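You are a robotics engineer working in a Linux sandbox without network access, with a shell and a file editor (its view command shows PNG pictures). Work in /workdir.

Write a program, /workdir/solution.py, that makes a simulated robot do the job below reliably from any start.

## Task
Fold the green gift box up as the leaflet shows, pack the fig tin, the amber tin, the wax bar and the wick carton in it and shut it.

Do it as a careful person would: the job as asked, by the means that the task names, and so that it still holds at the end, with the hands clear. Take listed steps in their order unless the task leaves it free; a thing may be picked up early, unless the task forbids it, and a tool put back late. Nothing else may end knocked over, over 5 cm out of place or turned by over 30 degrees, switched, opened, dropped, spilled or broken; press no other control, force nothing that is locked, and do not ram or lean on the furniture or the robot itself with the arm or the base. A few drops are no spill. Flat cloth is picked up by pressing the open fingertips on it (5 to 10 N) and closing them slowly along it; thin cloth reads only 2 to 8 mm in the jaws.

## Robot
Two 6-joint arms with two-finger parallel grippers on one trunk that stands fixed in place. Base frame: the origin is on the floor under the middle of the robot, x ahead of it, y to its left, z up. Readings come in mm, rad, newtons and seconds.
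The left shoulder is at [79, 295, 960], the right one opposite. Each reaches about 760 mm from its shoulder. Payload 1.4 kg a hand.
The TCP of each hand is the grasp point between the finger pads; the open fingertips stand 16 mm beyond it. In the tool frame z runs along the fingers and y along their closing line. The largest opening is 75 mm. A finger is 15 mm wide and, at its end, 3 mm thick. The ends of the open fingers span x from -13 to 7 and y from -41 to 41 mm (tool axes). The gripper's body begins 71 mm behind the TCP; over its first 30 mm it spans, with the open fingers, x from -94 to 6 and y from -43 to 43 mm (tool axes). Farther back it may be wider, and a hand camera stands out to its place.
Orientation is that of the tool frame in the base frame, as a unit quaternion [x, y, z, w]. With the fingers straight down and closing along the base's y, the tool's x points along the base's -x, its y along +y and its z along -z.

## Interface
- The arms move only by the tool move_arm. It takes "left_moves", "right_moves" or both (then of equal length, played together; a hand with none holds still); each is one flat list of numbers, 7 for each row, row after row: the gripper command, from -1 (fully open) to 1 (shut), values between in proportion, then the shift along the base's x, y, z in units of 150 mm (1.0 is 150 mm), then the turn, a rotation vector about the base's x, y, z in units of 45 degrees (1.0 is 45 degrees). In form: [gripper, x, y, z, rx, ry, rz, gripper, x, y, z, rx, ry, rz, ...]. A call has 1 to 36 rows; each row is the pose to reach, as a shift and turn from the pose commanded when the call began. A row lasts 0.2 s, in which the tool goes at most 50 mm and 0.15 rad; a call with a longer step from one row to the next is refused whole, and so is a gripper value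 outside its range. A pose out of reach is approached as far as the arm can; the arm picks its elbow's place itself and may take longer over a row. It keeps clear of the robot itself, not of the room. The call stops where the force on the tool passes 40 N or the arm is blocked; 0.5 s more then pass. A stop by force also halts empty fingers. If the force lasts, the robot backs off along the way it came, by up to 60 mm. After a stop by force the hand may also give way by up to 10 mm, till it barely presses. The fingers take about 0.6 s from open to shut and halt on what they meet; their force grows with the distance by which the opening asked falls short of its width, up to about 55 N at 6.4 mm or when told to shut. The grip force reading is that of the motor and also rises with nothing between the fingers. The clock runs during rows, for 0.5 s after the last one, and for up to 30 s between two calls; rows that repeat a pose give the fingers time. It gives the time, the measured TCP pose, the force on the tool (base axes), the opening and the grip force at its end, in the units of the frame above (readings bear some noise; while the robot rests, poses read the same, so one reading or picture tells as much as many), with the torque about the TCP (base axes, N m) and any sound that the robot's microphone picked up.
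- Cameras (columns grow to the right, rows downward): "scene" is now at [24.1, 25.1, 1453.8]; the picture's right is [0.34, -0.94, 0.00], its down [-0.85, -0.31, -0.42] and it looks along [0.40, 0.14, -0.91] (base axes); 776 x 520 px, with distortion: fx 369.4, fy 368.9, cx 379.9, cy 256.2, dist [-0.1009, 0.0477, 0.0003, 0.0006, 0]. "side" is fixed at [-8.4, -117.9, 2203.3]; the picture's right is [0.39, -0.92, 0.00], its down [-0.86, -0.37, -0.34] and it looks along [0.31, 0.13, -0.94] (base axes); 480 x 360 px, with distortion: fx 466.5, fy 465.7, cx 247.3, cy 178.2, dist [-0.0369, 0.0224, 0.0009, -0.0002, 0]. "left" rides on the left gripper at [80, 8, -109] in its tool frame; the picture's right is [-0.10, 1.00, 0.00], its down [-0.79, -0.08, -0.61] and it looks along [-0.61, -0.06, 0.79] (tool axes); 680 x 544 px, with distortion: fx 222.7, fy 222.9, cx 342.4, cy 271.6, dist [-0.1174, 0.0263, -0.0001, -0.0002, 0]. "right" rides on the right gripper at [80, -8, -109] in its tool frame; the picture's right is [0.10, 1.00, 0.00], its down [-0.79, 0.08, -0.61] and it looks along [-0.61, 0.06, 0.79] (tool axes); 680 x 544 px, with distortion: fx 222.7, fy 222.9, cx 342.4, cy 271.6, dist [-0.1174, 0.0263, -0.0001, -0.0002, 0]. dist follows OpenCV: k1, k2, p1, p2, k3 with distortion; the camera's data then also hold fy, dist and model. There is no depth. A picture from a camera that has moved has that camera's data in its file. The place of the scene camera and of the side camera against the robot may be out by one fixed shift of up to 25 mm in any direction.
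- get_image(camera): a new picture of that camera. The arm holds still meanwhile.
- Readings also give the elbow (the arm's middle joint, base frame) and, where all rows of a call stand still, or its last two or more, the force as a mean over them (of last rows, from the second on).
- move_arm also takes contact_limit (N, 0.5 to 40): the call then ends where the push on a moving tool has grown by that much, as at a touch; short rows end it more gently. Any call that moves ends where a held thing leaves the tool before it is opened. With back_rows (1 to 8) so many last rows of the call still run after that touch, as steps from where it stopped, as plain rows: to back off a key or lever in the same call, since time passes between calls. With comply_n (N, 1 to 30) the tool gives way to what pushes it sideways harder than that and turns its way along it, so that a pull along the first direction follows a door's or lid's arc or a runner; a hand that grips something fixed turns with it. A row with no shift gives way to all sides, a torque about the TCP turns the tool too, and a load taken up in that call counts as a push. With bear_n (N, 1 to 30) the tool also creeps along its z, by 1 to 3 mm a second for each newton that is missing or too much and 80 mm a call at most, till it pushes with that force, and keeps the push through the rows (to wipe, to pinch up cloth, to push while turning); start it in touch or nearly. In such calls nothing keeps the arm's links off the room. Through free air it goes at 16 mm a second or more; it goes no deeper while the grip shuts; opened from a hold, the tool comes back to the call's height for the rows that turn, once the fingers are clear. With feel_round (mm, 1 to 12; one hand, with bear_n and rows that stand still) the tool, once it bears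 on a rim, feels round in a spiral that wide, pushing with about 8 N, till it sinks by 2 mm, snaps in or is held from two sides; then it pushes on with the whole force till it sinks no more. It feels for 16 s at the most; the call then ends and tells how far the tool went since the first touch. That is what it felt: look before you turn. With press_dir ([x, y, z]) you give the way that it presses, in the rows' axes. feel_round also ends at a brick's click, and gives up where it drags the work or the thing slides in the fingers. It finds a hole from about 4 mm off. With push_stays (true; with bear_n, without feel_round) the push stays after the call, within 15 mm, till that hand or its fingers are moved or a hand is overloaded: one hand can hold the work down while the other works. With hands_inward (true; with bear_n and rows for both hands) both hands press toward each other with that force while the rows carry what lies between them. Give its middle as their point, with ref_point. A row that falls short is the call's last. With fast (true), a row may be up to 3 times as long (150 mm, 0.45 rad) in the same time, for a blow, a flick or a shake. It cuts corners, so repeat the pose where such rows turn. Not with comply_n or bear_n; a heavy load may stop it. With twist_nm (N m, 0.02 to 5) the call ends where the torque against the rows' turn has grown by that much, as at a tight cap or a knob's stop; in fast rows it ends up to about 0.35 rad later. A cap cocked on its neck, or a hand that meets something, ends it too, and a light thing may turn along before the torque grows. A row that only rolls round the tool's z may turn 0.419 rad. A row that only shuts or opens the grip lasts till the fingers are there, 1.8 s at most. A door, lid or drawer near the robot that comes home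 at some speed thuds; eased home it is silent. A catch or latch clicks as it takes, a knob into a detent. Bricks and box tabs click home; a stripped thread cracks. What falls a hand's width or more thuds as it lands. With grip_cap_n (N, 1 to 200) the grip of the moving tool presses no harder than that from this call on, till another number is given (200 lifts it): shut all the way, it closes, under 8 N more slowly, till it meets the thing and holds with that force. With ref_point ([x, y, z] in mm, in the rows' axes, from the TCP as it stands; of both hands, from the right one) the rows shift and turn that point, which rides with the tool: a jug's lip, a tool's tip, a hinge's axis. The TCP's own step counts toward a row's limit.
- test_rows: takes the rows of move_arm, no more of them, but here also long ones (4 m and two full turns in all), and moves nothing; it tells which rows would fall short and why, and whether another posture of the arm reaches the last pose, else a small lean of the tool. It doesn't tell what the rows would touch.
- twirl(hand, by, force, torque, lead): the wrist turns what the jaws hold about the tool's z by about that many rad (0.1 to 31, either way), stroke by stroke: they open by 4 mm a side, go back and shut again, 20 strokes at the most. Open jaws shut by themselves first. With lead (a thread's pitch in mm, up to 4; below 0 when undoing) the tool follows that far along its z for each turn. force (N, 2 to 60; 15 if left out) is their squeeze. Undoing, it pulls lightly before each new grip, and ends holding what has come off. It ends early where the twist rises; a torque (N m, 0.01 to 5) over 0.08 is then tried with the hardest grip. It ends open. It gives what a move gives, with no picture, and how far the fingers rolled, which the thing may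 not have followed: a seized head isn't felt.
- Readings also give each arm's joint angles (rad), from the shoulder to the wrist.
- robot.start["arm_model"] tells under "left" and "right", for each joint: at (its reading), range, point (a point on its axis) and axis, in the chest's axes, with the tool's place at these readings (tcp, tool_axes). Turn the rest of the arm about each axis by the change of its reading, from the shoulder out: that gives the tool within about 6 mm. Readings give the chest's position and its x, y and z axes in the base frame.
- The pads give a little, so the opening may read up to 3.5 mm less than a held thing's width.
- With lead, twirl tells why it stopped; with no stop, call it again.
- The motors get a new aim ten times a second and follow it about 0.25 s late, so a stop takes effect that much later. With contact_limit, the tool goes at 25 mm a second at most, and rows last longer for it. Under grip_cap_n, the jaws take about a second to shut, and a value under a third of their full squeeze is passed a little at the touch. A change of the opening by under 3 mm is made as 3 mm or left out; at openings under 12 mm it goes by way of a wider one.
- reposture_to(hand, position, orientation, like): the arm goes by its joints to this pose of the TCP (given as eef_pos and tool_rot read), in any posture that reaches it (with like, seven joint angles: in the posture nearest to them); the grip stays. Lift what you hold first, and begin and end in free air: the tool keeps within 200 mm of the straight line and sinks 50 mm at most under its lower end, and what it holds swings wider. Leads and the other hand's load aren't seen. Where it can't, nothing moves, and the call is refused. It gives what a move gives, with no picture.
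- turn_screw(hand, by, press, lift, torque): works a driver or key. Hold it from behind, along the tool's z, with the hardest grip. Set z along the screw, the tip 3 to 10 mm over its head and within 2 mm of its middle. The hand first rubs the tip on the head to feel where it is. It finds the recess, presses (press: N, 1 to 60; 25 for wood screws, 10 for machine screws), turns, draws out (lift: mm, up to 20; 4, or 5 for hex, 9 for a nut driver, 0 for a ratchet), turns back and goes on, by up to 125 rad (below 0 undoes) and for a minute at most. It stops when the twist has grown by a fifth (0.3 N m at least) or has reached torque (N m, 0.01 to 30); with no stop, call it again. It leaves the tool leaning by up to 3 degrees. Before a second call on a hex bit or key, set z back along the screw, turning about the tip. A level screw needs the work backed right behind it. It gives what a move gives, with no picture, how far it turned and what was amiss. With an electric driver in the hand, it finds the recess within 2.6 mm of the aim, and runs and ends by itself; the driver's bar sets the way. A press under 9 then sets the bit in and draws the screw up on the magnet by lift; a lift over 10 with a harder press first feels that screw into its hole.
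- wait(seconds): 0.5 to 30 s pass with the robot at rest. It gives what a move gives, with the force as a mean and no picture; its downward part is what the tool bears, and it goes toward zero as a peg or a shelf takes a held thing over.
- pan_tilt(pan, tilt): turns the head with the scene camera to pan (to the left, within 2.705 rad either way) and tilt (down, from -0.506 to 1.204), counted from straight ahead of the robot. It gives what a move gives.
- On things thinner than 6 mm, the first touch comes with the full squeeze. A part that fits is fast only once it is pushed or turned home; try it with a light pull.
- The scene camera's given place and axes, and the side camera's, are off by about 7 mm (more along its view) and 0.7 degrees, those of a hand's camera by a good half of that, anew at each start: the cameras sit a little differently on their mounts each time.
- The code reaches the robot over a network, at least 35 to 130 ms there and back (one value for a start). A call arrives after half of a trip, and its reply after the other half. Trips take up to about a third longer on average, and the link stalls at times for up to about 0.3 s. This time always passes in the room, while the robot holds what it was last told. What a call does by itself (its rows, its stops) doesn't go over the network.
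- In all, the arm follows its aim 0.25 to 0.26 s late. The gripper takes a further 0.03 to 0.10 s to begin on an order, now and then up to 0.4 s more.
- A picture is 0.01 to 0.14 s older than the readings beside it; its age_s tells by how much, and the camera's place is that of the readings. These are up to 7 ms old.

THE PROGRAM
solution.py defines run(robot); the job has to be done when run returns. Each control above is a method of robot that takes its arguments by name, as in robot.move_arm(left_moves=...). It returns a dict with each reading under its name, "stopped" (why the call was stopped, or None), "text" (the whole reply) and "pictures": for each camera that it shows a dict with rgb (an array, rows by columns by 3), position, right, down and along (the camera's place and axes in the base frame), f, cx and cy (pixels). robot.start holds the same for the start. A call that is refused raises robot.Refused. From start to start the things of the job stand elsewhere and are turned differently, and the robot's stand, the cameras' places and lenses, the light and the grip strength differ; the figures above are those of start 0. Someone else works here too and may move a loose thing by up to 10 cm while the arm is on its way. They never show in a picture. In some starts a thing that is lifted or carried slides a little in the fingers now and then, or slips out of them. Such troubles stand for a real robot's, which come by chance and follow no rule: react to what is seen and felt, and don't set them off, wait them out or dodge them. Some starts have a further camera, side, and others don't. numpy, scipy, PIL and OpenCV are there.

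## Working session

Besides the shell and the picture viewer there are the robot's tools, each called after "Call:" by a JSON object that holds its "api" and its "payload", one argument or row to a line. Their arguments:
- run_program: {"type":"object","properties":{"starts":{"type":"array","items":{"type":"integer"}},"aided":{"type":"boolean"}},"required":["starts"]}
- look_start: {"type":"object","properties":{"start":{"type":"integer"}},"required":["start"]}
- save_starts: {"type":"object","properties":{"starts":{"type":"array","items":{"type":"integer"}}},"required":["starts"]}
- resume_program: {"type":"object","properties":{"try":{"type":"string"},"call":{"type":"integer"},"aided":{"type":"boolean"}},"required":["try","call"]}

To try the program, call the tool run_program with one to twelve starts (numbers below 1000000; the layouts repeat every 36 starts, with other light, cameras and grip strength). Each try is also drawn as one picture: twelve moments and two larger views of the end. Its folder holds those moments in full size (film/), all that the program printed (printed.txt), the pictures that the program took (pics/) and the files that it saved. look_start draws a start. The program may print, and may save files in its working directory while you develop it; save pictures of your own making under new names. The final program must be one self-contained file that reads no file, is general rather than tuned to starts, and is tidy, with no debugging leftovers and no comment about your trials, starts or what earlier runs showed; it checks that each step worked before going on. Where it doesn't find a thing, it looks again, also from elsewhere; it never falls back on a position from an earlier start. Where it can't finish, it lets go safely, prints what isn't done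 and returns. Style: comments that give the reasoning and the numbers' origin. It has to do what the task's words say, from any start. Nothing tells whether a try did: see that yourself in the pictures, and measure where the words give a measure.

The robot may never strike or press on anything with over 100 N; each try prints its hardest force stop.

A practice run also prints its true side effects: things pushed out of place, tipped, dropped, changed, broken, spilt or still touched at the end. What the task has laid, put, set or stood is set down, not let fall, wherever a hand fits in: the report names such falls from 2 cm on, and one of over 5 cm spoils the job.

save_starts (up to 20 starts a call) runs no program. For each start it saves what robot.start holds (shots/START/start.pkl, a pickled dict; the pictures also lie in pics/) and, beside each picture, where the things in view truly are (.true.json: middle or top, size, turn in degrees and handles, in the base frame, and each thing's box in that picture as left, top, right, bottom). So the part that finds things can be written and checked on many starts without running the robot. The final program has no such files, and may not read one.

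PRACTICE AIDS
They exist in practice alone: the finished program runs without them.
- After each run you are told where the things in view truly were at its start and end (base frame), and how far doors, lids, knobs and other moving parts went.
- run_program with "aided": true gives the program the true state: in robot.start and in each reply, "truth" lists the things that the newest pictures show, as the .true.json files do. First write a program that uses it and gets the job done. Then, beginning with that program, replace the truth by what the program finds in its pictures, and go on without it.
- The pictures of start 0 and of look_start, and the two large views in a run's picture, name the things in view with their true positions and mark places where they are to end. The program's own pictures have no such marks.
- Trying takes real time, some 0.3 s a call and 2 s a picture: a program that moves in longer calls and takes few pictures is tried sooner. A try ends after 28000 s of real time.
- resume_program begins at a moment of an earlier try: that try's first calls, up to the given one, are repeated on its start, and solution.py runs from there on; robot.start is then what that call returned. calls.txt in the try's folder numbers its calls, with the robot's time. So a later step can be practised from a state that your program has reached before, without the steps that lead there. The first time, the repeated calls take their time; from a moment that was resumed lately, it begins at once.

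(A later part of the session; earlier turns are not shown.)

```bash
cd /workdir; cat new/f_steps.py
```

```text
def haul(rig):
    """Slides the box to its stand, held by a standing side; a wide turn takes several holds."""
    for _ in range(7):
        if rig.at_stand(12, 4):
            return

        def grasp(side, roll, nod, f, depth, angle=90, width=None, lift=0):
            x, y, yaw = rig.placed() + f * (rig.stand - rig.placed())
            tip, M = (WALL - depth) * ray(angle) + (0, HALF_V, lift), np.diag([1, SIDE[side], 1])
            R = rz(yaw) @ M @ rx(angle - 90) @ M @ rz(roll) @ ry(-nod) @ DOWN
            return (x, y, rig.box()[1][2]) + rz(yaw) @ M @ tip - R @ TIP, R, width, np.zeros(6)

        steps, options = np.linspace(0, 1, 13), []
        for name, side, roll, nod in product(HANDS, HANDS, (0, 180), (0, 15, 30)):
            angle = rig.folds[side + " side"]
            if angle > 60:
                margins = np.minimum.accumulate([min(margin(rig, name, *grasp(side, roll, nod, f, depth, a)[:2])
                                                     for depth in (28, -30) for a in {90, 90 if f else angle}) for f in steps])
                n = (margins > 0.7).sum()
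                options.append((n, min(margins[n - 1], 1.5) - nod / 30 + (side == "left"), name, (side, roll, nod), angle))
        n, _, name, how, angle = max(options)
        if n < 2:
            break
        hand, steps = Hand(rig, name), steps[:n]
        rig.park(OTHER[name])
        hand.go(*hand.rise(), grasp(*how, 0, -30, angle, 40))
        hand.look()
        hand.go(grasp(*how, 0, 28, angle), step=15)
        hand.grip(0)
        hand.go(grasp(*how, 0, 28, angle), rest=3)
        hand.go(*(grasp(*how, f, 28, lift=3) for f in steps), grasp(*how, steps[-1], 28), step=20, turn=0.08)
        rig.place(rig.placed() + steps[-1] * (rig.stand - rig.placed()))
        rig.unsure(5, 3)
        hand.grip(40)
        hand.go(grasp(*how, 0, 28), grasp(*how, 0, 28), grasp(*how, 0, -30), step=15)
        hand.look()
        hand.park()
    raise Unfinished("the box could not be moved to where the hands can work on it")


# ---------------------------------------------------------------- the goods

# Places in the box (u, v), in the order of packing, and the hand that packs each. They leave 18 mm to
# the sides for the fingers and the wings, and 11 mm to the front wall for the flap.
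SEATS = {"fig tin": (-26, -40, "right"), "amber tin": (31, -40, "right"), "wax bar": (3, 48.5, "left"), "wick carton": (3, 6.5, "left")}
GRIP_HEIGHT, PACK_NOD = 3, 20


def across(name):
    return np.ptp(GOODS[name][0][:, 1])


def in_hand(name, nod, scale=1.0):
    """The corners of a held thing in the tool frame."""
    return (scale * GOODS[name][0] + (0, 0, 9 - GRIP_HEIGHT)) @ ry(-nod) @ DOWN + TIP


def top_rim(name, pose):
    """Points round the top of a thing that lies at a pose."""
    top = GOODS[name][0][GOODS[name][0][:, 2] > 0]
    if len(top) == 4:
        top = np.vstack([np.linspace(top[i], top[j], 8) for i, j in ((0, 1), (1, 3), (3, 2), (2, 0))])
    return top * (1, 1, 2) @ rz(pose[2]).T + (*pose[:2], TABLE)


def over(rig, place, z, yaw, nod, width=None):
    """A waypoint with the fingertips z over a place of the table; the hand faces and leans toward yaw."""
    R = rz(yaw) @ ry(-nod) @ DOWN
    return np.array([*place[:2], rig.box()[1][2] + z]) - R @ TIP, R, width, np.zeros(6)


def seat(rig, name):
    """The pose of a thing in the box; its yaw is also the way that the hand faces as it puts it there."""
    (u, v, hand), (B, origin) = SEATS[name], rig.box()
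    return np.array([*(origin + B @ (u, v, 0))[:2], rig.placed()[2] + 180 * (hand == "right")])


def seat_moves(rig):
    for name, (*_, hand) in SEATS.items():
        pose = seat(rig, name)
        rig.move({hand: [over(rig, pose, z, pose[2], PACK_NOD) for z in (75, GRIP_HEIGHT)]})
        rig.park(hand)


def obstacles(rig, name):
    """Points on the standing card and on the other goods."""
    rims = rig.rims()
    return np.vstack([rims[rims[:, 2] > TABLE + 6], *(top_rim(other, pose) for other, pose in rig.goods.items() if other != name),
                      (0, 0, 0)])


def shortfall(points, others, gap):
    """How much higher points would have to be to clear all others that lie within a gap of them in plan."""
    return ((others[:, 2] + 6 - points[:, 2:]) * (cdist(points[:, :2], others[:, :2]) < gap)).max()


def grip_margin(rig, name, hand, place, yaw, nod, others):
    """How safely a hand can come down round a thing at a place."""
    p, R = over(rig, place, GRIP_HEIGHT, yaw, nod)[:2]
    fingers = np.array([(x, side * (across(name) / 2 + 13), z) for side in (-1, 1) for x, z in ((2, 16), (-8, 6), (-25, -15), (2, -15))])
    if shortfall(p + HULL @ R.T, others, 28) > 0 or shortfall(p + fingers @ R.T, others, 10) > 0:
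        return -1
    return min(1.5, margin(rig, hand, p, R), margin(rig, hand, p + 60 * Z, R))


def hidden(rig, name, hand, pose, yaw, nod):
    """The share of a thing that the card hides from the camera of a hand that stands over it."""
    (p, R, *_), (B, origin) = over(rig, pose, 55, yaw, nod), rig.box()
    return sight_lines(frames(rig.folds), (p + R @ EYE - origin) @ B, (top_rim(name, pose) - origin) @ B)[0].mean()


def grips(rig, name, hand, pose, nods):
    """The ways (margin, yaw, nod) to take a thing that lies at a pose, best first."""
    others, ways = obstacles(rig, name), []
    for yaw, nod in product(range(-180, 180, 20) if "tin" in name else (pose[2], pose[2] + 180), nods):
        value = grip_margin(rig, name, hand, pose, yaw, nod, others)
        if value > 0 and hidden(rig, name, hand, pose, yaw, nod) > 0.15:
            value = 0.05 + value / 100
        ways.append((value * (1 - abs(nod - PACK_NOD) / 150 - abs(wrap(yaw)) / 3000), yaw, nod))
    return sorted(ways, reverse=True)


def sight(rig, name, view, least=0.8):
    pose, goodness = locate_good(view, name, lambda place: inside_table(rig, place) > 0)
    if goodness > least:
        rig.goods[name] = pose
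    return goodness > least


def find_goods(rig, names):
    """Looks for things from ever more places, till each has been seen in full."""
    missing, views = set(names), []

    def search(camera):
        if missing:
            views.append(rig.over_table(camera))
            missing.difference_update([name for name in missing if sight(rig, name, views[-1])])

    for camera in ("scene", *HANDS):
        search(camera)
    if missing:
        unclamp(rig)
        rig.stand_back()
        for camera in ("scene", *HANDS):
            search(camera)
    for hand, (x, y, yaw) in product(HANDS, ((300, 260, -60), (300, 100, 0), (400, 260, -30), (330, 100, 70))):
        waypoint = over(rig, (x, SIDE[hand] * y), 190, SIDE[hand] * yaw, 0, 75)
        if missing and margin(rig, hand, *waypoint[:2]) > 0.5:
            rig.park(OTHER[hand])
            rig.move({hand: [waypoint]})
            search(hand)
    for name in missing:
        if not any(sight(rig, name, view, least) for least in (0.72, 0.6) for view in views):
            raise Unfinished(f"the {name} is not to be seen")


def holds(rig, name, hand):
    return abs(rig.opening(hand) - across(name) + 1) < 4


def fetch(rig, name, hand, yaw, nod):
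    """Takes hold of a thing after a last look from close by. Returns its yaw against the hand's."""
    before, arm = rig.goods[name], Hand(rig, hand)
    rig.park(OTHER[hand])
    arm.go(*arm.rise(), rig.within_reach(hand, over(rig, before, rig.ceiling(), yaw, nod, across(name) + 22)),
           over(rig, before, 55, yaw, nod), grip_cap_n=200)
    seen = sight(rig, name, rig.over_table(hand), 0.72) or hidden(rig, name, hand, before, yaw, nod) > 0.15
    if not seen or np.linalg.norm((rig.goods[name] - before)[:2]) > 25:
        raise Blocked(f"the {name} is not where it was")
    pose = rig.goods[name]
    yaw += 0 if "tin" in name else wrap(pose[2] - yaw, 180)
    arm.go(over(rig, pose, 32, yaw, nod), over(rig, pose, 12, yaw, nod), step=10, rest=0)
    arm.go(over(rig, pose, GRIP_HEIGHT, yaw, nod), step=2.5)
    arm.grip(0)
    # 12 N hold all four things and leave no dent in the wax or the carton.
    # Fingertips that bear on the table do not slide with so little, and are eased off it.
    for lift in (0, 3, 6):
        arm.go(over(rig, pose, GRIP_HEIGHT + lift, yaw, nod), rest=5, grip_cap_n=12)
        if rig.opening(hand) < across(name) + 3:
            break
    if not holds(rig, name, hand):
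        raise Blocked(f"the {name} is not between the fingers")
    rig.load = name, hand, np.array([*pose[:2], yaw]), nod
    return yaw


def carry(rig, name, hand, start, end, nod, lowest, detours=()):
    """Carries a held thing from one pose to over another, on the way that is the lowest."""
    others, options = obstacles(rig, name), []
    for detour in ([], *([d] for d in detours)):
        corners = [start, *([*d[:2], end[2]] for d in detour), end]
        way = [over(rig, pose, 0, pose[2], nod) for pose in corners]
        poses = [between(a[:2], b[:2], f) for a, b in zip(way, way[1:]) for f in np.linspace(0, 1, 15)]
        z = max(lowest, *(shortfall(p + np.vstack([HULL, in_hand(name, nod)]) @ R.T, others, 28) + 8 for p, R in poses))
        way = [over(rig, start, min(z, 55), start[2], nod), *(rig.within_reach(hand, over(rig, pose, z, pose[2], nod)) for pose in corners)]
        risk = sum(np.clip(1 - margin(rig, hand, *row), 0, 2) for row in rig.sample({hand: way}, 25, 0.12)[hand])
        options.append((z + 5 * len(detour) + 40 * risk, way))
    rig.move({hand: min(options, key=lambda option: option[0])[1]}, step=25, carrying=True)


def set_down(rig, name, hand, pose, nod, opening):
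    arm = Hand(rig, hand)
    arm.go(over(rig, pose, 30, pose[2], nod), over(rig, pose, 14, pose[2], nod), step=12, rest=0, carrying=True)
    arm.go(over(rig, pose, GRIP_HEIGHT, pose[2], nod), step=2.5, carrying=True)
    arm.grip(rig.opening(hand) + opening)
    rig.load = None
    arm.go(over(rig, pose, GRIP_HEIGHT + 1, pose[2], nod), rest=3, grip_cap_n=200)
    arm.go(over(rig, pose, 70, pose[2], nod), step=15)
    rig.goods[name] = pose


def clearance(name, pose, zone):
    return cdist(np.vstack([top_rim(name, pose)[:, :2], pose[:2]]), zone).min()


def plan_aside(rig, name, now, later):
    """The hand, its grip and the pose for a thing that has to leave a zone, and if it can also a later one."""
    hand, start, others = SEATS[name][2], rig.goods[name], obstacles(rig, name)
    ways = grips(rig, name, hand, start, (-30, -15, 0, 10, 20, 30, 38, 44, 48))
    spots = PLAN[::5, ::5, :2].reshape(-1, 2)
    spots = spots[inside_table(rig, spots) > 40]
    gaps = [cKDTree(zone).query(spots)[0] - across(name) / 2 for zone in (now, later, others[:, :2])]
    worth = np.minimum(gaps[0], 30) / 15 + np.minimum(gaps[1], 30) / 20 - np.linalg.norm(spots - start[:2], axis=1) / 1000
    best = -np.inf, None
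    for k in np.argsort(-worth):
        if worth[k] + 1.5 < best[0]:
            break
        if gaps[0][k] > 5 and gaps[2][k] > 28 and np.linalg.norm(spots[k] - SHOULDER[:2] * (1, -SIDE[hand])) < 650:
            for yaw in range(-135, 136, 30):
                pose = np.array([*spots[k], yaw])
                if grip_margin(rig, name, hand, pose, yaw, PACK_NOD, others) > 0.3:
                    spare = min(clearance(name, pose, now), 30) / 15 + min(clearance(name, pose, later), 30) / 20 \
                        - np.linalg.norm(pose[:2] - start[:2]) / 1000
                    for value, *grip in {way[2]: way for way in ways[::-1] if way[0] > 0}.values():
                        value = spare + 1.5 * min(1, value, *(grip_margin(rig, name, hand, pose, yaw, nod, others) for nod in {grip[1], PACK_NOD}))
                        best = max(best, (value, (hand, *grip, pose)), key=lambda option: option[0])
    if best[1] is None:
        raise Unfinished(f"there is no place to put the {name} out of the way")
    return best[1]


def put_aside(rig, name, now, later):
    hand, yaw, nod, pose = plan_aside(rig, name, now, later)
    yaw = fetch(rig, name, hand, yaw, nod)
    carry(rig, name, hand, [*rig.goods[name][:2], yaw], pose, nod, 25)
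    set_down(rig, name, hand, pose, nod, 16)


def in_box(rig, name):
    B, origin = rig.box()
    return (np.abs((top_rim(name, rig.goods[name]) - origin) @ B)[:, :2] < (HALF_U + 4, HALF_V + 4)).all()


def overhang(rig, name, hand, view):
    """How far the middle of a held thing lies ahead of the fingertips: it is looked for as if it still lay on the table."""
    (p, R, *_), (Rm, tm) = over(rig, (0, 0), GRIP_HEIGHT, 0, PACK_NOD), rig.mount[hand]
    view.R, view.t = R @ Rm, p + R @ tm - rig.x[BOX][2] * Z
    pose, goodness = locate_good(view, name, lambda place: np.hypot(*place) < 20)
    log("   overhang", pose, "%.2f" % goodness)
    return np.clip(pose[0], -7, 7) if goodness > 0.7 else 0


def pack_one(rig, name):
    hand, (B, origin) = SEATS[name][2], rig.box()
    value, yaw, nod = grips(rig, name, hand, rig.goods[name], [PACK_NOD])[0]
    if value < 0.1:
        return put_aside(rig, name, rig.rims()[:, :2], rig.rims()[:, :2])
    yaw = fetch(rig, name, hand, yaw, nod)
    carry(rig, name, hand, [*rig.goods[name][:2], yaw], seat(rig, name), nod, 70, [origin + B @ (u, v, 0) for u in (0, 60) for v in (-150, 150)])
    view = rig.picture(hand)
    rig.look(hand, view=view)
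    pose = seat(rig, name)
    set_down(rig, name, hand, pose - overhang(rig, name, hand, view) * heading(pose[2]), nod, 6)
    sight(rig, name, rig.over_table(hand))


# ---------------------------------------------------------------- the job

def let_go(rig):
    """Puts back what is carried, opens the fingers and takes both hands away."""
    if rig.load:
        (name, hand, pose, nod), rig.load = rig.load, None
        if holds(rig, name, hand):
            with suppress(Blocked):
                rig.move({hand: [*Hand(rig, hand).rise(), rig.within_reach(hand, over(rig, pose, rig.ceiling(), pose[2], nod))]}, step=25, carrying=True)
                set_down(rig, name, hand, pose, nod, 16)
    for hand in HANDS:
        if hand not in rig.parked:
            arm = Hand(rig, hand)
            arm.grip(75 if rig.opening(hand) > 4 else 30 * (rig.opening(hand) > 0.7))
            with suppress(Blocked):
                arm.go(arm.rise()[0], rest=3, grip_cap_n=200)
    for hand in HANDS:
        try:
            rig.park(hand)
        except Blocked:
            rig.jump(hand, (np.array([260, SIDE[hand] * 370, 1000]), DOWN))
            rig.parked.add(hand)
    rig.clamped = False


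def inspect(rig, guesses=({},)):
    """Measures the box with the hands away; if it is not where it was, it is searched on the whole table."""
    rig.park("right")
    if not rig.clamped:
        rig.park("left")
    rig.unsure(3, 2)
    loose = {fold: 6 for guess in guesses for fold in guess}
    try:
        if rig.look("scene", loose, guesses):
            return
    except Blocked:
        pass
    unclamp(rig)
    rig.stand_back()
    view = rig.over_table("scene")
    pose = locate_box(view, rig.folds, rig.placed())[0]
    rig.place((*pose[:2], wrap(pose[2] + 90) - 90))
    rig.unsure(8, 2)
    try:
        rig.look("scene", loose, guesses, view)
    except Blocked:
        raise Unfinished("the box is not in any state that is known")


def attempt(rig, what, step, check, tries=4):
    """Does a step till its check, which looks for itself, is content."""
    for count in range(tries):
        try:
            step(count)
        except Blocked as why:
            print(f"{what}: {why}")
            let_go(rig)
        if check():
            return
    raise Unfinished(f"could not {what}")


def measure(rig, fold):
    """The angle of a fold, whatever it may be. The panel that it hangs on may have moved too, and a side
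    bends its ears back on the table."""
    parent, ears = PANELS[fold][0], [name for name in FOLDS if "ear" in name and PANELS[name][0] == fold]
    rig.play[fold], moved = 2, {parent: rig.folds[parent]} if parent in rig.play else {}
    inspect(rig, [{**guess, **moved, **dict.fromkeys(ears, bent)} for guess in near(fold, 50, 50) for bent in ((-32, -18, -4) if ears else (0,))])
    return rig.folds[fold]


def fold_step(rig, fold, step, least):
    """A step that leaves a fold at an angle of at least so many degrees."""
    begin(rig, fold)
    attempt(rig, f"fold the {fold}", step, lambda: measure(rig, fold) > least)


def make_room(rig, now, later):
    """Puts aside the goods that lie in a zone of the table."""
    def away(name):
        return clearance(name, rig.goods[name], now) > 4

    def check(name):
        if not sight(rig, name, rig.over_table(SEATS[name][2])):
            find_goods(rig, [name])
        return away(name)

    for _ in GOODS:
        names = [name for name in GOODS if not away(name)]
        if names:
            name = max(names, key=lambda name: grips(rig, name, SEATS[name][2], rig.goods[name], (0, 20))[0][0])
            attempt(rig, f"put the {name} aside", lambda _: put_aside(rig, name, now, later), lambda: check(name), 6)


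def survey(rig):
    """Finds the blank, the table and the leaflet, and calibrates both arms on the blank."""
    for hand in HANDS:
        view, (p, R) = View(rig.robot.start["pictures"][hand]), rig.reading(hand)
        rig.mount[hand] = fit_mount(view, R.T @ view.R, (view.t - p) @ R)[:2]
    rig.stand_back()
    rig.read(rig.robot.pan_tilt(pan=0.0, tilt=1.05))
    view = rig.over_table("scene")
    pose = locate_box(view, {}, (400, 0))[0]
    rig.place((*pose[:2], wrap(pose[2] + 90) - 90))
    rig.unsure(20, 2)
    rig.P[BOX, BOX][2, 2] = 9
    rig.look("scene", view=view)

    def find_site():
        rig.leaflet = locate_leaflet(rig.over_table("scene", view), rig.placed())[0]
        # The leaflet stands on the table, if not with the whole of its foot.
        rig.table = locate_table(view, [rig.placed()[:2], rig.leaflet[:2], rig.leaflet[:2] + 330 * heading(rig.leaflet[2] + 90)[:2]])

    find_site()
    for name in HANDS:
        hand = Hand(rig, name, -rig.placed()[2])
        for place, R in (((0, 100, 130), lean(0, 0)), ((-100, 80, 60), lean(-70, 25, -100)),
                         ((60, 100, 70), lean(-90, 30, 30)), ((-20, 40, 50), lean(90, 15))):
            options = (hand.at(np.add(place, (dx, dy, 0)), R) for dx, dy in sorted(product(range(-160, 121, 40), (-80, -40, 0, 40, 80)), key=np.linalg.norm))
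            waypoint = next((option for option in options if margin(rig, name, *option[:2]) > 1), None)
            if waypoint:
                try:
                    hand.go(waypoint)
                    hand.look()
                except Blocked:
                    inspect(rig)
        hand.park()
    find_site()
    find_goods(rig, [name for name in GOODS if not sight(rig, name, view)])


def plan(rig):
    """Chooses who stands the first side up where the blank lies, and a stand for the box in each later
    stage. Returns that choice, the stands, and the zone of the table that each stage needs."""
    pose = rig.placed()

    def best(move, side, folds, *more):
        ways = sorted(product(HANDS, (0, 180), (0, 15, 30), *more), key=lambda how: (how[0] != side) + np.abs(how[2:]) @ (0.07, 0.01)[:len(how) - 2])
        found = -np.inf, None
        for rank, how in enumerate(ways):
            price = 0.4 * rank / len(ways)
            if 1 - price > found[0]:
                value = Rehearsal(pose, folds, move, side, *how).margin(rig, pose, found[0] + price) - price
                found = max(found, (value, how), key=lambda option: option[0])
        return found

    options = [(side, best(pry, side, {}), best(sweep, side, {side + " side": 10}, (0, -70, 70, -130, 160))) for side in HANDS]
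    side, (_, prying), (_, sweeping) = max(options, key=lambda option: min(option[1][0], option[2][0]))
    first, second = (side, prying, sweeping), OTHER[side]
    rehearsal = Rehearsal(pose, {}, side_moves, *first)
    stands, zones = {side + " side": pose}, {side + " side": rehearsal.footprint(pose)}
    rig.margins["first side"] = rehearsal.margin(rig, pose)

    # The folds as they stand between the steps.
    sides = {fold: 90 if "side" in fold else -33 for fold in FOLDS if "side" in fold or "ear" in fold}
    ears = dict.fromkeys(sides, 90)
    walled = {**ears, **dict.fromkeys(LOCKED, 90)}
    tray = {**walled, "back wall": 32}
    bent = {**tray, **dict.fromkeys(LID_FOLDS, 60)}
    # The lid needs 285 mm to swing round to the right, and the tins a strip beyond that.
    y = max(20, rig.table[1] + 365)
    groups = [((385, y - 20, 0), {second + " side": ({fold: sides[fold] for fold in sides if side in fold}, side_moves, second),
                                  **{ear: (sides, ear_moves, ear) for ear in EARS}}),
              ((380, y, -88), {"front wall": (ears, front_moves), "back wall": (walled, back_moves)}),
              *(((370, 0, yaw), {name: (tray, bend_moves, name)}) for name, (_, _, yaw, _) in LID_FOLDS.items()),
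              ((370, 20, -88), {**{wing + " crease": (bent, flatten_moves, wing) for wing in WINGS},
                                "goods": (bent, seat_moves), "lid": (bent, shut_moves)})]
    for wish, steps in groups:
        rehearsals = {name: Rehearsal((0, 0, wish[2]), *step) for name, step in steps.items()}
        common = choose_stand(rig, rehearsals.values(), wish)
        for name, rehearsal in rehearsals.items():
            before, pose, folds = pose, choose_stand(rig, [rehearsal], common, 0.35), steps[name][0]
            # While a wing is creased, the lid is pressed down on the table.
            flat = swept({**folds, "back wall": 0} if "crease" in name else folds, pose, pose)
            stands[name], zones[name] = pose, np.vstack([rehearsal.footprint(pose), swept(folds, before, pose), flat])
            rig.margins[name] = rehearsal.margin(rig, pose)
    del zones["lid"]
    return first, stands, zones


def begin(rig, step):
    """Clears the table for a step."""
    rig.stand, zones = rig.stands[step], list(rig.zones.values())[list(rig.zones).index(step):]
    make_room(rig, zones[0], np.vstack(zones))


def stage_survey(rig):
    survey(rig)
    rig.margins = {}
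    rig.first, rig.stands, rig.zones = plan(rig)


def stage_sides(rig):
    first, second = rig.first[0], OTHER[rig.first[0]]
    fold_step(rig, first + " side", lambda count: side_moves(rig, *rig.first), 78)
    fold_step(rig, second + " side", lambda count: (haul(rig), side_moves(rig, second)), 78)


def stage_ears(rig):
    for ear in EARS:
        fold_step(rig, ear, lambda count: (haul(rig), ear_moves(rig, ear)), 65)


def stage_turn(rig):
    begin(rig, "front wall")
    attempt(rig, "turn the box", lambda count: haul(rig), lambda: rig.at_stand(12, 4))


def stage_front(rig):
    def check():
        inspect(rig, [dict(zip(LOCKED, angles)) for angles in ((90, 90, 90), *product((3, 25, 50), (3, 30, 55), (3, 30, 60)))])
        # The wall springs back to some 50 degrees unless the inner wall is caught, which is hard to see from above.
        if rig.folds["front wall"] > 75:
            rig.folds.update(zip(LOCKED, (90, 82, 97)))
        return rig.folds["front wall"] > 75 and rig.locked

    attempt(rig, "fold and lock the front wall", lambda count: (haul(rig), front_moves(rig)), check, 6)
    rig.folds.update(dict.fromkeys(LOCKED, 90))
    rig.play = {fold: sd for fold, sd in rig.play.items() if fold not in LOCKED}


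def stage_back(rig):
    rig.play["lid"] = 2
    fold_step(rig, "back wall", lambda count: back_moves(rig), 15)
    rig.play["back wall"] = 4


def stage_bend(rig):
    for name in LID_FOLDS:
        fold_step(rig, name, lambda count: bend_moves(rig, name), 42)


def settle_box(rig):
    if not rig.at_stand(15, 5):
        rig.park("right")
        clamp(rig)
    unclamp(rig)


def stage_wings(rig):
    for name in WINGS:
        begin(rig, name + " crease")
        attempt(rig, f"crease the {name}", lambda count: (settle_box(rig), flatten_moves(rig, name)), lambda: rig.folds[name] > 88 or measure(rig, name) > 85)


def stage_pack(rig):
    def check(name):
        if not in_box(rig, name):
            inspect(rig)
            find_goods(rig, [name])
        return in_box(rig, name)

    begin(rig, "goods")
    attempt(rig, "slide the box into reach", lambda count: settle_box(rig), lambda: rig.at_stand(20, 5))
    for name in SEATS:
        attempt(rig, f"pack the {name}", lambda count: pack_one(rig, name), lambda: check(name), 8)


def stage_shut(rig):
    open_ = {fold: rig.folds[fold] for fold in ("back wall", "lid", *LID_FOLDS)}

    def check():
        inspect(rig, [{fold: 90 for fold in open_}, *({**open_, "back wall": wall, "lid": lid} for wall in (30, 50, 70) for lid in (0, 20, 40, 60))])
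        return rig.folds["back wall"] + rig.folds["lid"] > 174

    rig.stand = rig.stands["lid"]
    inspect(rig)
    attempt(rig, "shut the lid", lambda count: shut_moves(rig), check, 3)


STAGES = [stage_survey, stage_sides, stage_ears, stage_turn, stage_front, stage_back, stage_bend, stage_wings, stage_pack, stage_shut]
```

```bash
cd /workdir; cat new/d_moves.py
```

```text
class Hand:
    """One hand of the rig, with a frame of its own on the box: x ahead of the robot, y outward to the
    hand's side, z up. So one description of a way serves both hands and all flaps."""

    def __init__(self, rig, name, turn=0, origin=(0, 0), outward=0):
        self.rig, self.name, self.flip = rig, name, np.diag([1.0, outward or SIDE[name], 1])
        self.M = rz(turn) @ self.flip
        self.origin = self.M @ (*origin, 0)

    def at(self, place, attitude, width=None, point=TIP, push=(0, 0, 0)):
        M = self.M
        return self.rig.at(self.origin + M @ place, M @ attitude @ self.flip, width, self.flip @ point, M @ push)

    def go(self, *way, **options):
        self.rig.move({self.name: way}, **options)

    def drive(self, most, *way, **options):
        return self.rig.drive(self.name, way, most, **options)

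    def where(self, point=TIP):
        return (self.rig.where(self.name, self.flip @ point) - self.origin) @ self.M

    def attitude(self):
        return self.M.T @ self.rig.attitude(self.name) @ self.flip

    def look(self, *how):
        return self.rig.look(self.name, *how)

    def grip(self, width):
        """The next move starts with this order to the fingers."""
        p, R, _, wrench = self.rig.aim[self.name]
        self.rig.aim[self.name] = p, R, width, wrench

    def rise(self):
        """Waypoints that take the push off and lead straight up, clear of the card."""
        if self.name in self.rig.parked:
            return []
        (x, y, z), R = self.where(), self.attitude()
        return [self.at((x, y, z), R), self.rig.within_reach(self.name, self.at((x, y, max(z, self.rig.ceiling())), R))]

    def park(self):
        self.rig.park(self.name)


def down(force):
    return 0, 0, -force


def ray(degrees):
    """In a crease's frame: the direction of its flap when that is folded by an angle."""
    return rx(degrees) @ Y


def corner(nod, y=0):
    """The part of a fingertip that meets the table when the hand leans forward by nod."""
    return 1.5 + 4.5 * np.clip(nod / 10, -1, 1), y, 16


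def near(name, angle, span):
    """Guesses for a look: a fold at angles 10 degrees apart."""
    return [{name: a} for a in np.arange(max(0, angle - span), angle + span + 1, 10)]


# ---------------------------------------------------------------- sides and ears

EARS = [f"{side} {end} ear" for side in HANDS for end in ("front", "back")]


def hold(hand, x, y, tilt=20, nod=0, force=14):
    """Pins the card to the table with the shut fingers."""
    R, tip = rx(-tilt) @ ry(-nod), corner(nod)
    hand.go(*hand.rise(), hand.at((x, y, 75), R, 0, tip), hand.at((x, y, 14), R, 0, tip))
    hand.go(hand.at((x, y, 0), R, 0, tip), hand.at((x, y, 0), R, 0, tip, down(force)), step=8)


def at_side(rig, side, name, turn):
    """A hand in the frame of a side's crease; it faces the lid, or with a turn of 180 the front."""
    return Hand(rig, name, turn, (0, HALF_V), -SIDE[side] if turn else SIDE[side])


def pry(rig, side, name, turn=0, nod=0, force=24, cap=12, tilt=26):
    hand = at_side(rig, side, name, turn)

    def at(y, z, roll, width, finger, push=0):
        return hand.at((0, y, z), rx(roll) @ ry(-nod), width, corner(nod, finger), down(push))

    rig.park(OTHER[name])
    hand.go(*hand.rise(), at(WALL + 6, 75, -2, 75, 37.5))
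    hand.go(at(WALL + 6, 10, -2, 75, 37.5), step=15)
    hand.look()
    y = WALL - 34.3
    hand.go(at(y + 1, 0, -2, 75, 0), at(y + 1, 0, -2, 75, 0, 7),
            *(at(y, 0, -2, w, 0, f) for w, f in ((70, 7), (65, 7), (65, 7), (65, force))), step=8, rest=0)
    hand.grip(0)
    y -= 32.5
    hand.go(*(at(y, 0, roll, 0, -31.5, force) for roll in (3, tilt)), rest=3, grip_cap_n=cap)
    hand.grip(75)
    hand.go(at(y, 0, tilt, 75, -31.5), at(y, 50, 10, 75, -31.5), grip_cap_n=200)
    rig.unsure(2, 1)
    rig.folds[side + " side"] = 10
    hand.park()


def sweep(rig, side, name, turn=0, nod=0, pin=0):
    """The hand of that name stands a side up, while the other pins the card at u = pin."""
    hand, holder, fold = at_side(rig, side, name, turn), Hand(rig, OTHER[name], -rig.placed()[2]), side + " side"
    R, tip = rx(-38) @ ry(-nod), corner(nod)

    def arc(angle, radius, point, normal=0, radial=0):
        return hand.at(radius * ray(angle), R, 0, point, rx(angle) @ (0, -radial, normal))

    hold(holder, *((pin, -15 * SIDE[side], 0) @ holder.M)[:2], nod=nod)
    hand.go(*hand.rise(), hand.at((0, WALL + 15, 75), R, 0, tip), hand.at((0, WALL + 15, 25), R, 0, tip))
    hand.go(hand.at((0, WALL + 11, 7), R, 0, tip), step=15)
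    hand.look({fold: 6})
    start = rig.folds[fold]
    if start < 5:
        raise Blocked(f"the {fold} lies too flat for a finger to get under it")
    if start < 45:
        y = WALL - 2 - 24 * ruler(start)[1]
        hand.go(hand.at((0, WALL + 7, 1), R, 0, tip), hand.at((0, y, 1), R, 0, tip), hand.at((0, y, 1), R, 0, tip, (0, -3, 0)), step=5)
        hand.go(*(arc(a, WALL, (tip[0], -4.5, 6), 4, 2.5) for a in np.arange(start + 3, 56, 8)), step=8)
    else:
        hand.go(arc(25, WALL - 10, (tip[0], -3, 16)), arc(45, WALL - 10, (tip[0], -3, 16)), step=10)
    hand.go(*(arc(a, WALL - 10, (tip[0], -3, 16), 4) for a in (65, 80, 95, 110)), step=10)
    hand.drive(12, *(arc(a, WALL - 10, (tip[0], -3, 16), 4) for a in (125, 140, 152, 160, 160, 160)), step=10, rest=2)
    hand.go(*(arc(a, WALL - 10, tip) for a in np.linspace(150, 45, 6)), step=15)
    rig.folds.update({fold: 88, side + " front ear": -33, side + " back ear": -33})
    rig.play.update({side + " front ear": 4, side + " back ear": 4})


def side_moves(rig, side, prying=None, sweeping=None):
    if rig.folds[side + " side"] < 6:
        pry(rig, side, *prying or [side])
    sweep(rig, side, *sweeping or [side])


def ear_moves(rig, ear, peak=165):
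    side, end = ear.split()[0], -1 if "front" in ear else 1
    hand, holder, start = Hand(rig, side), Hand(rig, OTHER[side]), min(rig.folds[ear], 40)

    def arc(angle, off=4, force=0):
        tilt = np.interp(angle, (0, 90, 150), (25, 15, 5))
        R = lean(-70, tilt, -120) if end < 0 else lean(-90, tilt)
        c, s = ruler(angle)
        normal = np.array([end * s, c, 0])
        return np.array([end * (62.7 + 42 * c), 87 - 42 * s, 22]) + off * normal, R, 0, TIP, -force * normal

    hold(holder, *((92, 10, 15, 10) if end < 0 else (-80, 5, 17)))
    (u, v, z), R = arc(start, 20)[:2]
    hand.go(*hand.rise(), hand.at((u, v, 80), R, 0), hand.at((u, v, z), R), step=20)
    hand.go(*(hand.at(*arc(a, 4, 2.5)) for a in np.linspace(start + 10, peak, 16)), step=10, rest=5)
    hand.go(*(hand.at(*arc(a, 8)) for a in range(peak, 49, -20)), step=15)


# ---------------------------------------------------------------- front and back wall

FACE, END = (1.5, -4.5, 6), (1.5, -3, 16)   # where the inner side of a shut fingertip meets a flap


def front_moves(rig):
    hand, holder = Hand(rig, "left", 90, (-60, HALF_U)), Hand(rig, "right")
    R, length, wall = rx(-38), 100.3, dict.fromkeys(LOCKED[:3], 6)

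    def arc(angle, radius, point, normal=0, radial=0):
        return hand.at(radius * ray(angle), R, 0, point, rx(angle) @ (0, -radial, normal))

    def brace(angle, radius, tilt, width, force=4):
        return hand.at(radius * ray(angle), rx(-tilt), width, (1.5, width / 2, 16), force * ray(angle + 90))

    def grasp(depth, angle, width=None, pitch=0, push=0):
        p = (WALL - depth) * ray(angle) + (22 - 240, HALF_V, 0)
        return holder.at(ry(pitch) @ p + (240, 0, 0), ry(pitch) @ rx(angle - 90) @ rz(180) @ ry(-43), width, push=down(push))

    def over(phi, d, tilt, force=0, width=None):
        p = CARD / 2 * Z + WALL * ray(91) + 5.9 * ray(90 + min(0.8 * phi, 110)) + d * ray(90 + phi) + 2 * ray(phi)
        span = (np.interp(phi, (0, 60, 100, 125), (25, 14, 6, 1)) - p[1]) / ruler(tilt)[0]
        return hand.at(p, rx(-tilt), width or span, (1.5, -span / 2, 16), -force * ray(min(phi, 90)))

    def astride(tilt, depth, width, push=3, twist=0):
        return hand.at((14, CARD / 2, WALL + 1), rz(twist) @ rx(tilt) @ ry(6), width, (1.5, width / 2, 16 - depth), down(push))

    def fold_over():
        hand.go(*hand.rise(), hand.at((0, length + 15, 75), R, 0), hand.at((0, length + 15, 25), R))
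        hand.go(hand.at((0, length + 11, 7), R), step=15)
        hand.look()
        if rig.folds["front wall"] < 15:
            holder.go(grasp(23, 94, pitch=6), step=10)
            hand.go(hand.at((0, length - 20, 4), R), step=8)
            rig.folds.update({"front wall": 12, "wall top": 5, "inner wall": 5})
        rig.move({"right": [grasp(23, 94), grasp(23, 94, push=12)], "left": [hand.at((0, length - 26, 5), R, push=(0, -1, -1))]}, step=8)
        rig.unsure(3, 1)
        hand.look(wall)
        if rig.folds["wall top"] + rig.folds["inner wall"] < 50 or rig.folds["front wall"] < 30:
            hand.drive(8, *(hand.at((0, y, 3), R, push=(0, -3, 0)) for y in (62, 52, 42)), step=6)
            hand.go(*(arc(a, 46, FACE, 4, 2) for a in (28, 38, 48, 56)), step=8)
            hand.drive(8, *(arc(a, 38, END, 4) for a in (65, 75, 85, 91, 91)), step=8, rest=2)
            hand.go(hand.at((0, 4, 60), rx(-45), 0, push=(0, -3, 0)), step=10)
            hand.drive(14, *(over(phi, max(10, 22 - phi / 5), 45, 5 + phi / 25) for phi in (0, 15, 30, 45, 60, 75, 90)), step=10, rest=2)
            hand.drive(14, *(over(phi, 10, 40, 8) for phi in (100, 110, 120)), step=10, rest=2)
            for phi, tilt, force, width in ((130, 40, 11, 20), (140, 35, 9, 17), (148, 30, 7, 13)):
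                hand.go(over(phi, 10, tilt, force, width), rest=3)
            hand.go(over(135, 16, 30, 2), over(135, 28, 24, 2), over(142, 38, 16, 2), over(150, 40, 6, 2), step=10, rest=2)
        else:
            hand.go(brace(20, 60, 38, 65, 0), brace(25, 32, 38, 65, 0), step=10)
            hand.drive(9, *(brace(a, 32, 38, 65) for a in (45, 60, 75, 86, 91)),
                       *(brace(91, *how) for how in ((32, 38, 45), (30, 26, 38), (26, 16, 34), (18, 8, 30))), step=5, rest=2)

    holder.go(*holder.rise(), grasp(-35, rig.folds["right side"], 40))
    holder.look()
    holder.go(grasp(23, rig.folds["right side"]), step=15)
    holder.grip(0)
    holder.go(grasp(23, rig.folds["right side"]), rest=3)
    holder.go(grasp(23, 94))
    rig.folds["right side"] = 92
    rig.unsure(3, 1)
    if rig.folds["front wall"] > 80:
        hand.go(*hand.rise(), hand.at((80, -3, 75), rx(-5), 45))
        hand.look()
        hand.go(hand.at((80, -3, 35), rx(-5)), hand.at((20, -3, 22), rx(-5)), step=20)
    else:
        fold_over()
    for tilt, depth, width in ((4, 38, 28), (4, 38, 19), (2, 36, 12.5)):
        hand.go(astride(tilt, depth, width), step=4, rest=3)
    if rig.opening("left") > 16 or hand.where()[2] > 20:
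        raise Blocked("the inner wall does not come down")
    for tilt, depth, force, twist in ((6, 35, 0, 0), (9, 35, 0, 0), (9, 35, 0, -5), (9, 35, 0, -10), (9, 38, 6, -10), (9, 40, 12, -10), (9, 41, 16, -10),
                                      (9, 42, 12, -5), (6, 45, 6, 0), (2, 46, 3, 0)):
        hand.go(astride(tilt, depth, 12.5, force, twist), turn=0.02, rest=2)
    hand.go(astride(2, 42, 20), rest=3)
    hand.go(hand.at((20, -3, 22), rx(-5), 45), hand.at((80, -3, 35), rx(-5)), hand.at((100, -3, 70), rx(0)), hand.at((115, -3, 70), rz(60), 0))
    rig.folds.update(dict.fromkeys(LOCKED[3:], 90))
    rig.unsure(2, 1)
    hand.look(dict.fromkeys(LOCKED[:3], 4), [dict(zip(LOCKED, angles)) for angles in ((90, 80, 99), (52, 50, 60), (42, 35, 68))])
    if rig.folds["front wall"] > 80:
        hand.go(hand.at((115, -4, 50), rz(60), 0), step=8, rest=3)
        for force in (8, 16, 24, 30):
            hand.go(hand.at((115, -4, 50), rz(60), 0, push=down(force)), rest=3)
        hand.go(hand.at((115, -4, 50), rz(60)), hand.at((115, -4, 90), rz(60)))
        rig.locked = "click" in rig.heard
    hand.park()
    holder.go(grasp(23, 90))
    holder.grip(40)
    holder.go(grasp(23, 90), grasp(23, 90), grasp(-35, 90), step=15)


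LOCKED = ["front wall", "wall top", "inner wall", "left side", "right side", "left front ear", "right front ear"]


def clamp(rig):
    """The left hand takes the finished front wall, which is stiff enough to hold the box by, and
    slides the box to its stand."""
    holder = Hand(rig, "left", 90, (0, HALF_U))
    if not rig.clamped:
        holder.go(*holder.rise(), holder.at((0, -3, 80), rx(0), 36))
        holder.look()
        holder.go(holder.at((0, -3, 22), rx(0)), step=15)
        holder.grip(0)
        holder.go(holder.at((0, -3, 22), rx(0)), rest=3)
        rig.clamped = True
    if not rig.at_stand(6, 2):
        way = []
        for pose in np.linspace(rig.placed(), rig.stand, 5)[1:]:
            rig.place(pose)
            way.append(holder.at((0, -3, 22), rx(0)))
        holder.go(*way, step=15, turn=0.08, rest=3)
        rig.unsure(3, 2)
        rig.look("scene")
    return holder


def unclamp(rig, park=True):
    if rig.clamped:
        holder, rig.clamped = Hand(rig, "left", 90, (0, HALF_U)), False
        holder.grip(24)
        holder.go(holder.at((0, -3, 22), rx(0)), rest=3)
        holder.go(holder.at((0, -3, 58), rx(0)), holder.at((0, 40, 80), rx(-15)), step=20)
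        if park:
            holder.park()
        rig.unsure(2, 1)


def back_moves(rig):
    holder, hand = clamp(rig), Hand(rig, "right", 90, (0, HALF_U))
    R, length = rx(-42), 211.8

    def arc(angle, radius, point, normal=0):
        return hand.at(radius * ray(angle), R, 0, point, normal * ray(angle + 90))

    def pitch(angle, push=0):
        return holder.at(rx(-angle) @ (0, -3, 22), rx(-angle), push=down(push))

    hand.go(*hand.rise(), hand.at((0, length + 20, 75), R, 0), hand.at((0, length + 15, 12), R))
    hand.look()
    holder.go(pitch(8), rest=3)
    hand.go(hand.at((0, length - 14, 5), R), step=8)
    holder.go(pitch(0), pitch(0, 6))
    hand.go(*(arc(a, r, FACE) for a, r in ((8, 210), (16, 211), (24, 212), (32, 212), (40, 212), (48, 212))), step=15)
    hand.go(*(arc(a, 202, END, 1) for a in (56, 64, 72, 80, 88, 93)), step=15, rest=3)
    hand.go(*(arc(a, r, TIP) for a, r in ((80, 202), (70, 202), (60, 202), (45, 205), (42, 245))), step=20)
    rig.folds["back wall"] = 32


# ---------------------------------------------------------------- wings, flap and lid

# For each flap of the lid: where its crease is taken and how that lies, in the frame of the lid's
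# crease; the box's turn and the hand's nod at which the right arm reaches it.
WINGS = "left wing", "right wing"
LID_FOLDS = {"left wing": ((82.1, 78, 0), -90, -122, 44), "right wing": ((-82.1, 78, 0), 90, -48, -25), "flap": ((-10, 123.2, 0), 0, -88, 20)}


def on_lid(rig, name, up, place, attitude, width, point, push=(0, 0, 0)):
    """A waypoint in the frame of a crease on the lid; up is 1 with the lid as it rests, 0 with it pressed flat."""
    crease, turn = LID_FOLDS[name][:2]
    wall = up * rig.folds["back wall"]
    L = rx(wall + up * rig.folds["lid"])
    C = L @ rz(turn)
    return Hand(rig, "right", 90, (0, HALF_U)).at(CARD / 2 * Z + WALL * ray(wall) + L @ crease + C @ place, C @ attitude, width, point, C @ push)


def bend_moves(rig, name):
    hand, nod = Hand(rig, "right"), LID_FOLDS[name][3]
    peak, low = (108, 0.4) if name == "flap" else (115, 1)

    def at(place, roll, width, up=1.0):
        return on_lid(rig, name, up, place, rx(roll - 90) @ ry(-nod), width, corner(nod))

    def pinch(angle):
        return at(17 * ray(angle), angle, 0, np.interp(angle, (40, peak), (1, low)))

    clamp(rig)
    hand.go(*hand.rise(), at((0, 58, 12), 40, 40))
    hand.look()
    hand.go(at((0, 17, 0), 40, 40), step=20)
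    hand.grip(0)
    hand.go(pinch(40), rest=3)
    hand.go(*(pinch(angle) for angle in (65, 85, peak)), rest=3)
    hand.go(pinch(85), pinch(60))
    hand.grip(30)
    hand.go(pinch(60), pinch(60), at(65 * ray(60), 60, 30))
    hand.look({"back wall": 6, name: 6}, near(name, 40, 40))


def flatten_moves(rig, name):
    hand, (nod, flip) = Hand(rig, "right"), (0, 1) if name == "left wing" else (-20, -1)

    def squeeze(y, z, push=18, up=0.0, lift=0, inward=0):
        w = np.hypot(y + 47, z)
        R = rx(np.degrees(np.arctan2(z, y + 47))) @ ry(-nod) @ rz(90 - 90 * flip)
        return on_lid(rig, name, up, (0, -47, lift), R, w, corner(flip * nod, -flip * w / 2), (0, -inward, -push))

    hand.go(*hand.rise(), squeeze(28, 0, 0, 0.5, 90))
    hand.look({name: 5})
    hand.go(*(squeeze(28, 0, 0, up) for up in (1, 0.5, 0.1)), step=15)
    hand.go(squeeze(28, 2, 0), squeeze(28, 2), step=6)
    for y, z, force in ((17, 10, 0), (8, 22, 2), (-4, 27, 4), (-17, 22, 5), (-23, 13, 5), (-23, 3, 3), (-23, -2, 2)):
        hand.go(squeeze(y, z, inward=force), step=5, turn=0.07)
    hand.go(squeeze(-22, 13), squeeze(-15, 22), squeeze(-2, 27), squeeze(10, 15), squeeze(10, 0, 0, 0.3, 10), squeeze(10, 0, 0, 0.5, 70), step=15)
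    rig.unsure(3, 2)
    hand.look({"back wall": 10, name: 6}, near(name, 80, 30))


def shut_moves(rig):
    hand, other = (Hand(rig, name, 90, (0, HALF_U), -1) for name in ("right", "left"))
    hinge, heel, span = (-10, 0, WALL + CARD / 2), (-10, 0.8, 38), 66

    def lift(angle, radius, depth, force=0.0):
        return hand.at((-10, 0, 0) + radius * ray(angle), rx(-42) @ ry(-10), 0, (1.5, 0, 16 - depth), force * ray(angle + 90))

    def push(angle, radius=59, width=span, force=1.0):
        return hand.at(hinge + radius * ray(angle) + 0.8 * ray(angle - 90), rx(-40) @ ry(-10), width, corner(10, -width / 2), force * ray(angle + 90))

    def rock(tilt, forward, force):
        return hand.at(heel + span * ray(180 - tilt), rx(-tilt) @ ry(-10), span, corner(10, -span / 2), (0, -forward, -force))

    def finger(y, z, force=0):
        return other.at((0, y, z), rx(55), 0, push=(0, force, 0))

    def tuck(lid, flap, depth, force=0):
        _, y, z = hinge + 123.2 * ray(lid) + depth * ray(lid + flap) + 0.8 * ray(lid + flap - 90)
        return finger(y, max(z, 59), force)

    rest = rig.folds["back wall"]
    clamp(rig)
    hand.go(*hand.rise(), hand.at((0, 240, 130), rx(-42) @ ry(-10), 0))
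    hand.look()
    hand.go(lift(rest - 6, 200, 14), lift(rest - 6, 172, 14))
    hand.go(*(lift(a, 172, 14) for a in np.arange(min(rest, 49), 50, 8)), step=15)
    hand.go(*(lift(a, 150, 0, 0.5) for a in (58, 66, 74, 82, 88)), step=15, rest=2)
    rig.folds["back wall"] = 80
    unclamp(rig, False)
    other.go(finger(-165, 62))
    other.look({"back wall": 8, "lid": 6})
    other.go(finger(-150, 46), finger(-133, 36), step=10)
    hand.go(push(92, 95, 0), push(96, 80, 33), push(100), step=8, rest=2)
    for angles in ((110, 120), (130, 138), (144, 149)):
        hand.go(*map(push, angles), step=6, rest=2)
    rig.folds.update({"back wall": 89, "lid": 61})
    other.go(finger(-170, 62), finger(-172, 115), tuck(150, 20, 40))
    other.look({"back wall": 2, "lid": 6, "flap": 6})
    lid = np.clip(rig.folds["back wall"] + rig.folds["lid"], 144, 157) + 2
    for flap, force in ((50, 0), (70, 1), (90, 3), (112, 4)):
        rig.move({"left": [tuck(lid, flap, 29, force)], "right": [rock(40, 0.7 * force, 1)]}, step=6, rest=2)
    for share in (0.25, 0.5, 0.75, 1):
        rig.move({"left": [tuck(lid + share * (167 - lid), 112 - 4 * share, 29, 4)], "right": [rock(40 - 18 * share, 2, 2)]}, step=4, rest=2)
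    rig.move({"left": [finger(-128, 66), finger(-165, 90)], "right": [rock(22, 0, 2)]}, step=8)
    for tilt, force in ((16, 3), (10, 4), (9, 8)):
        hand.go(rock(tilt, 1, force), step=4, rest=3)
    hand.go(rock(10, 0, 0), hand.at((-10, 10, 60), rx(-15) @ ry(-10), span, corner(10, span / 2)), step=8)
    rig.folds.update(SHUT)


SHUT = dict.fromkeys(FOLDS, 90)
```

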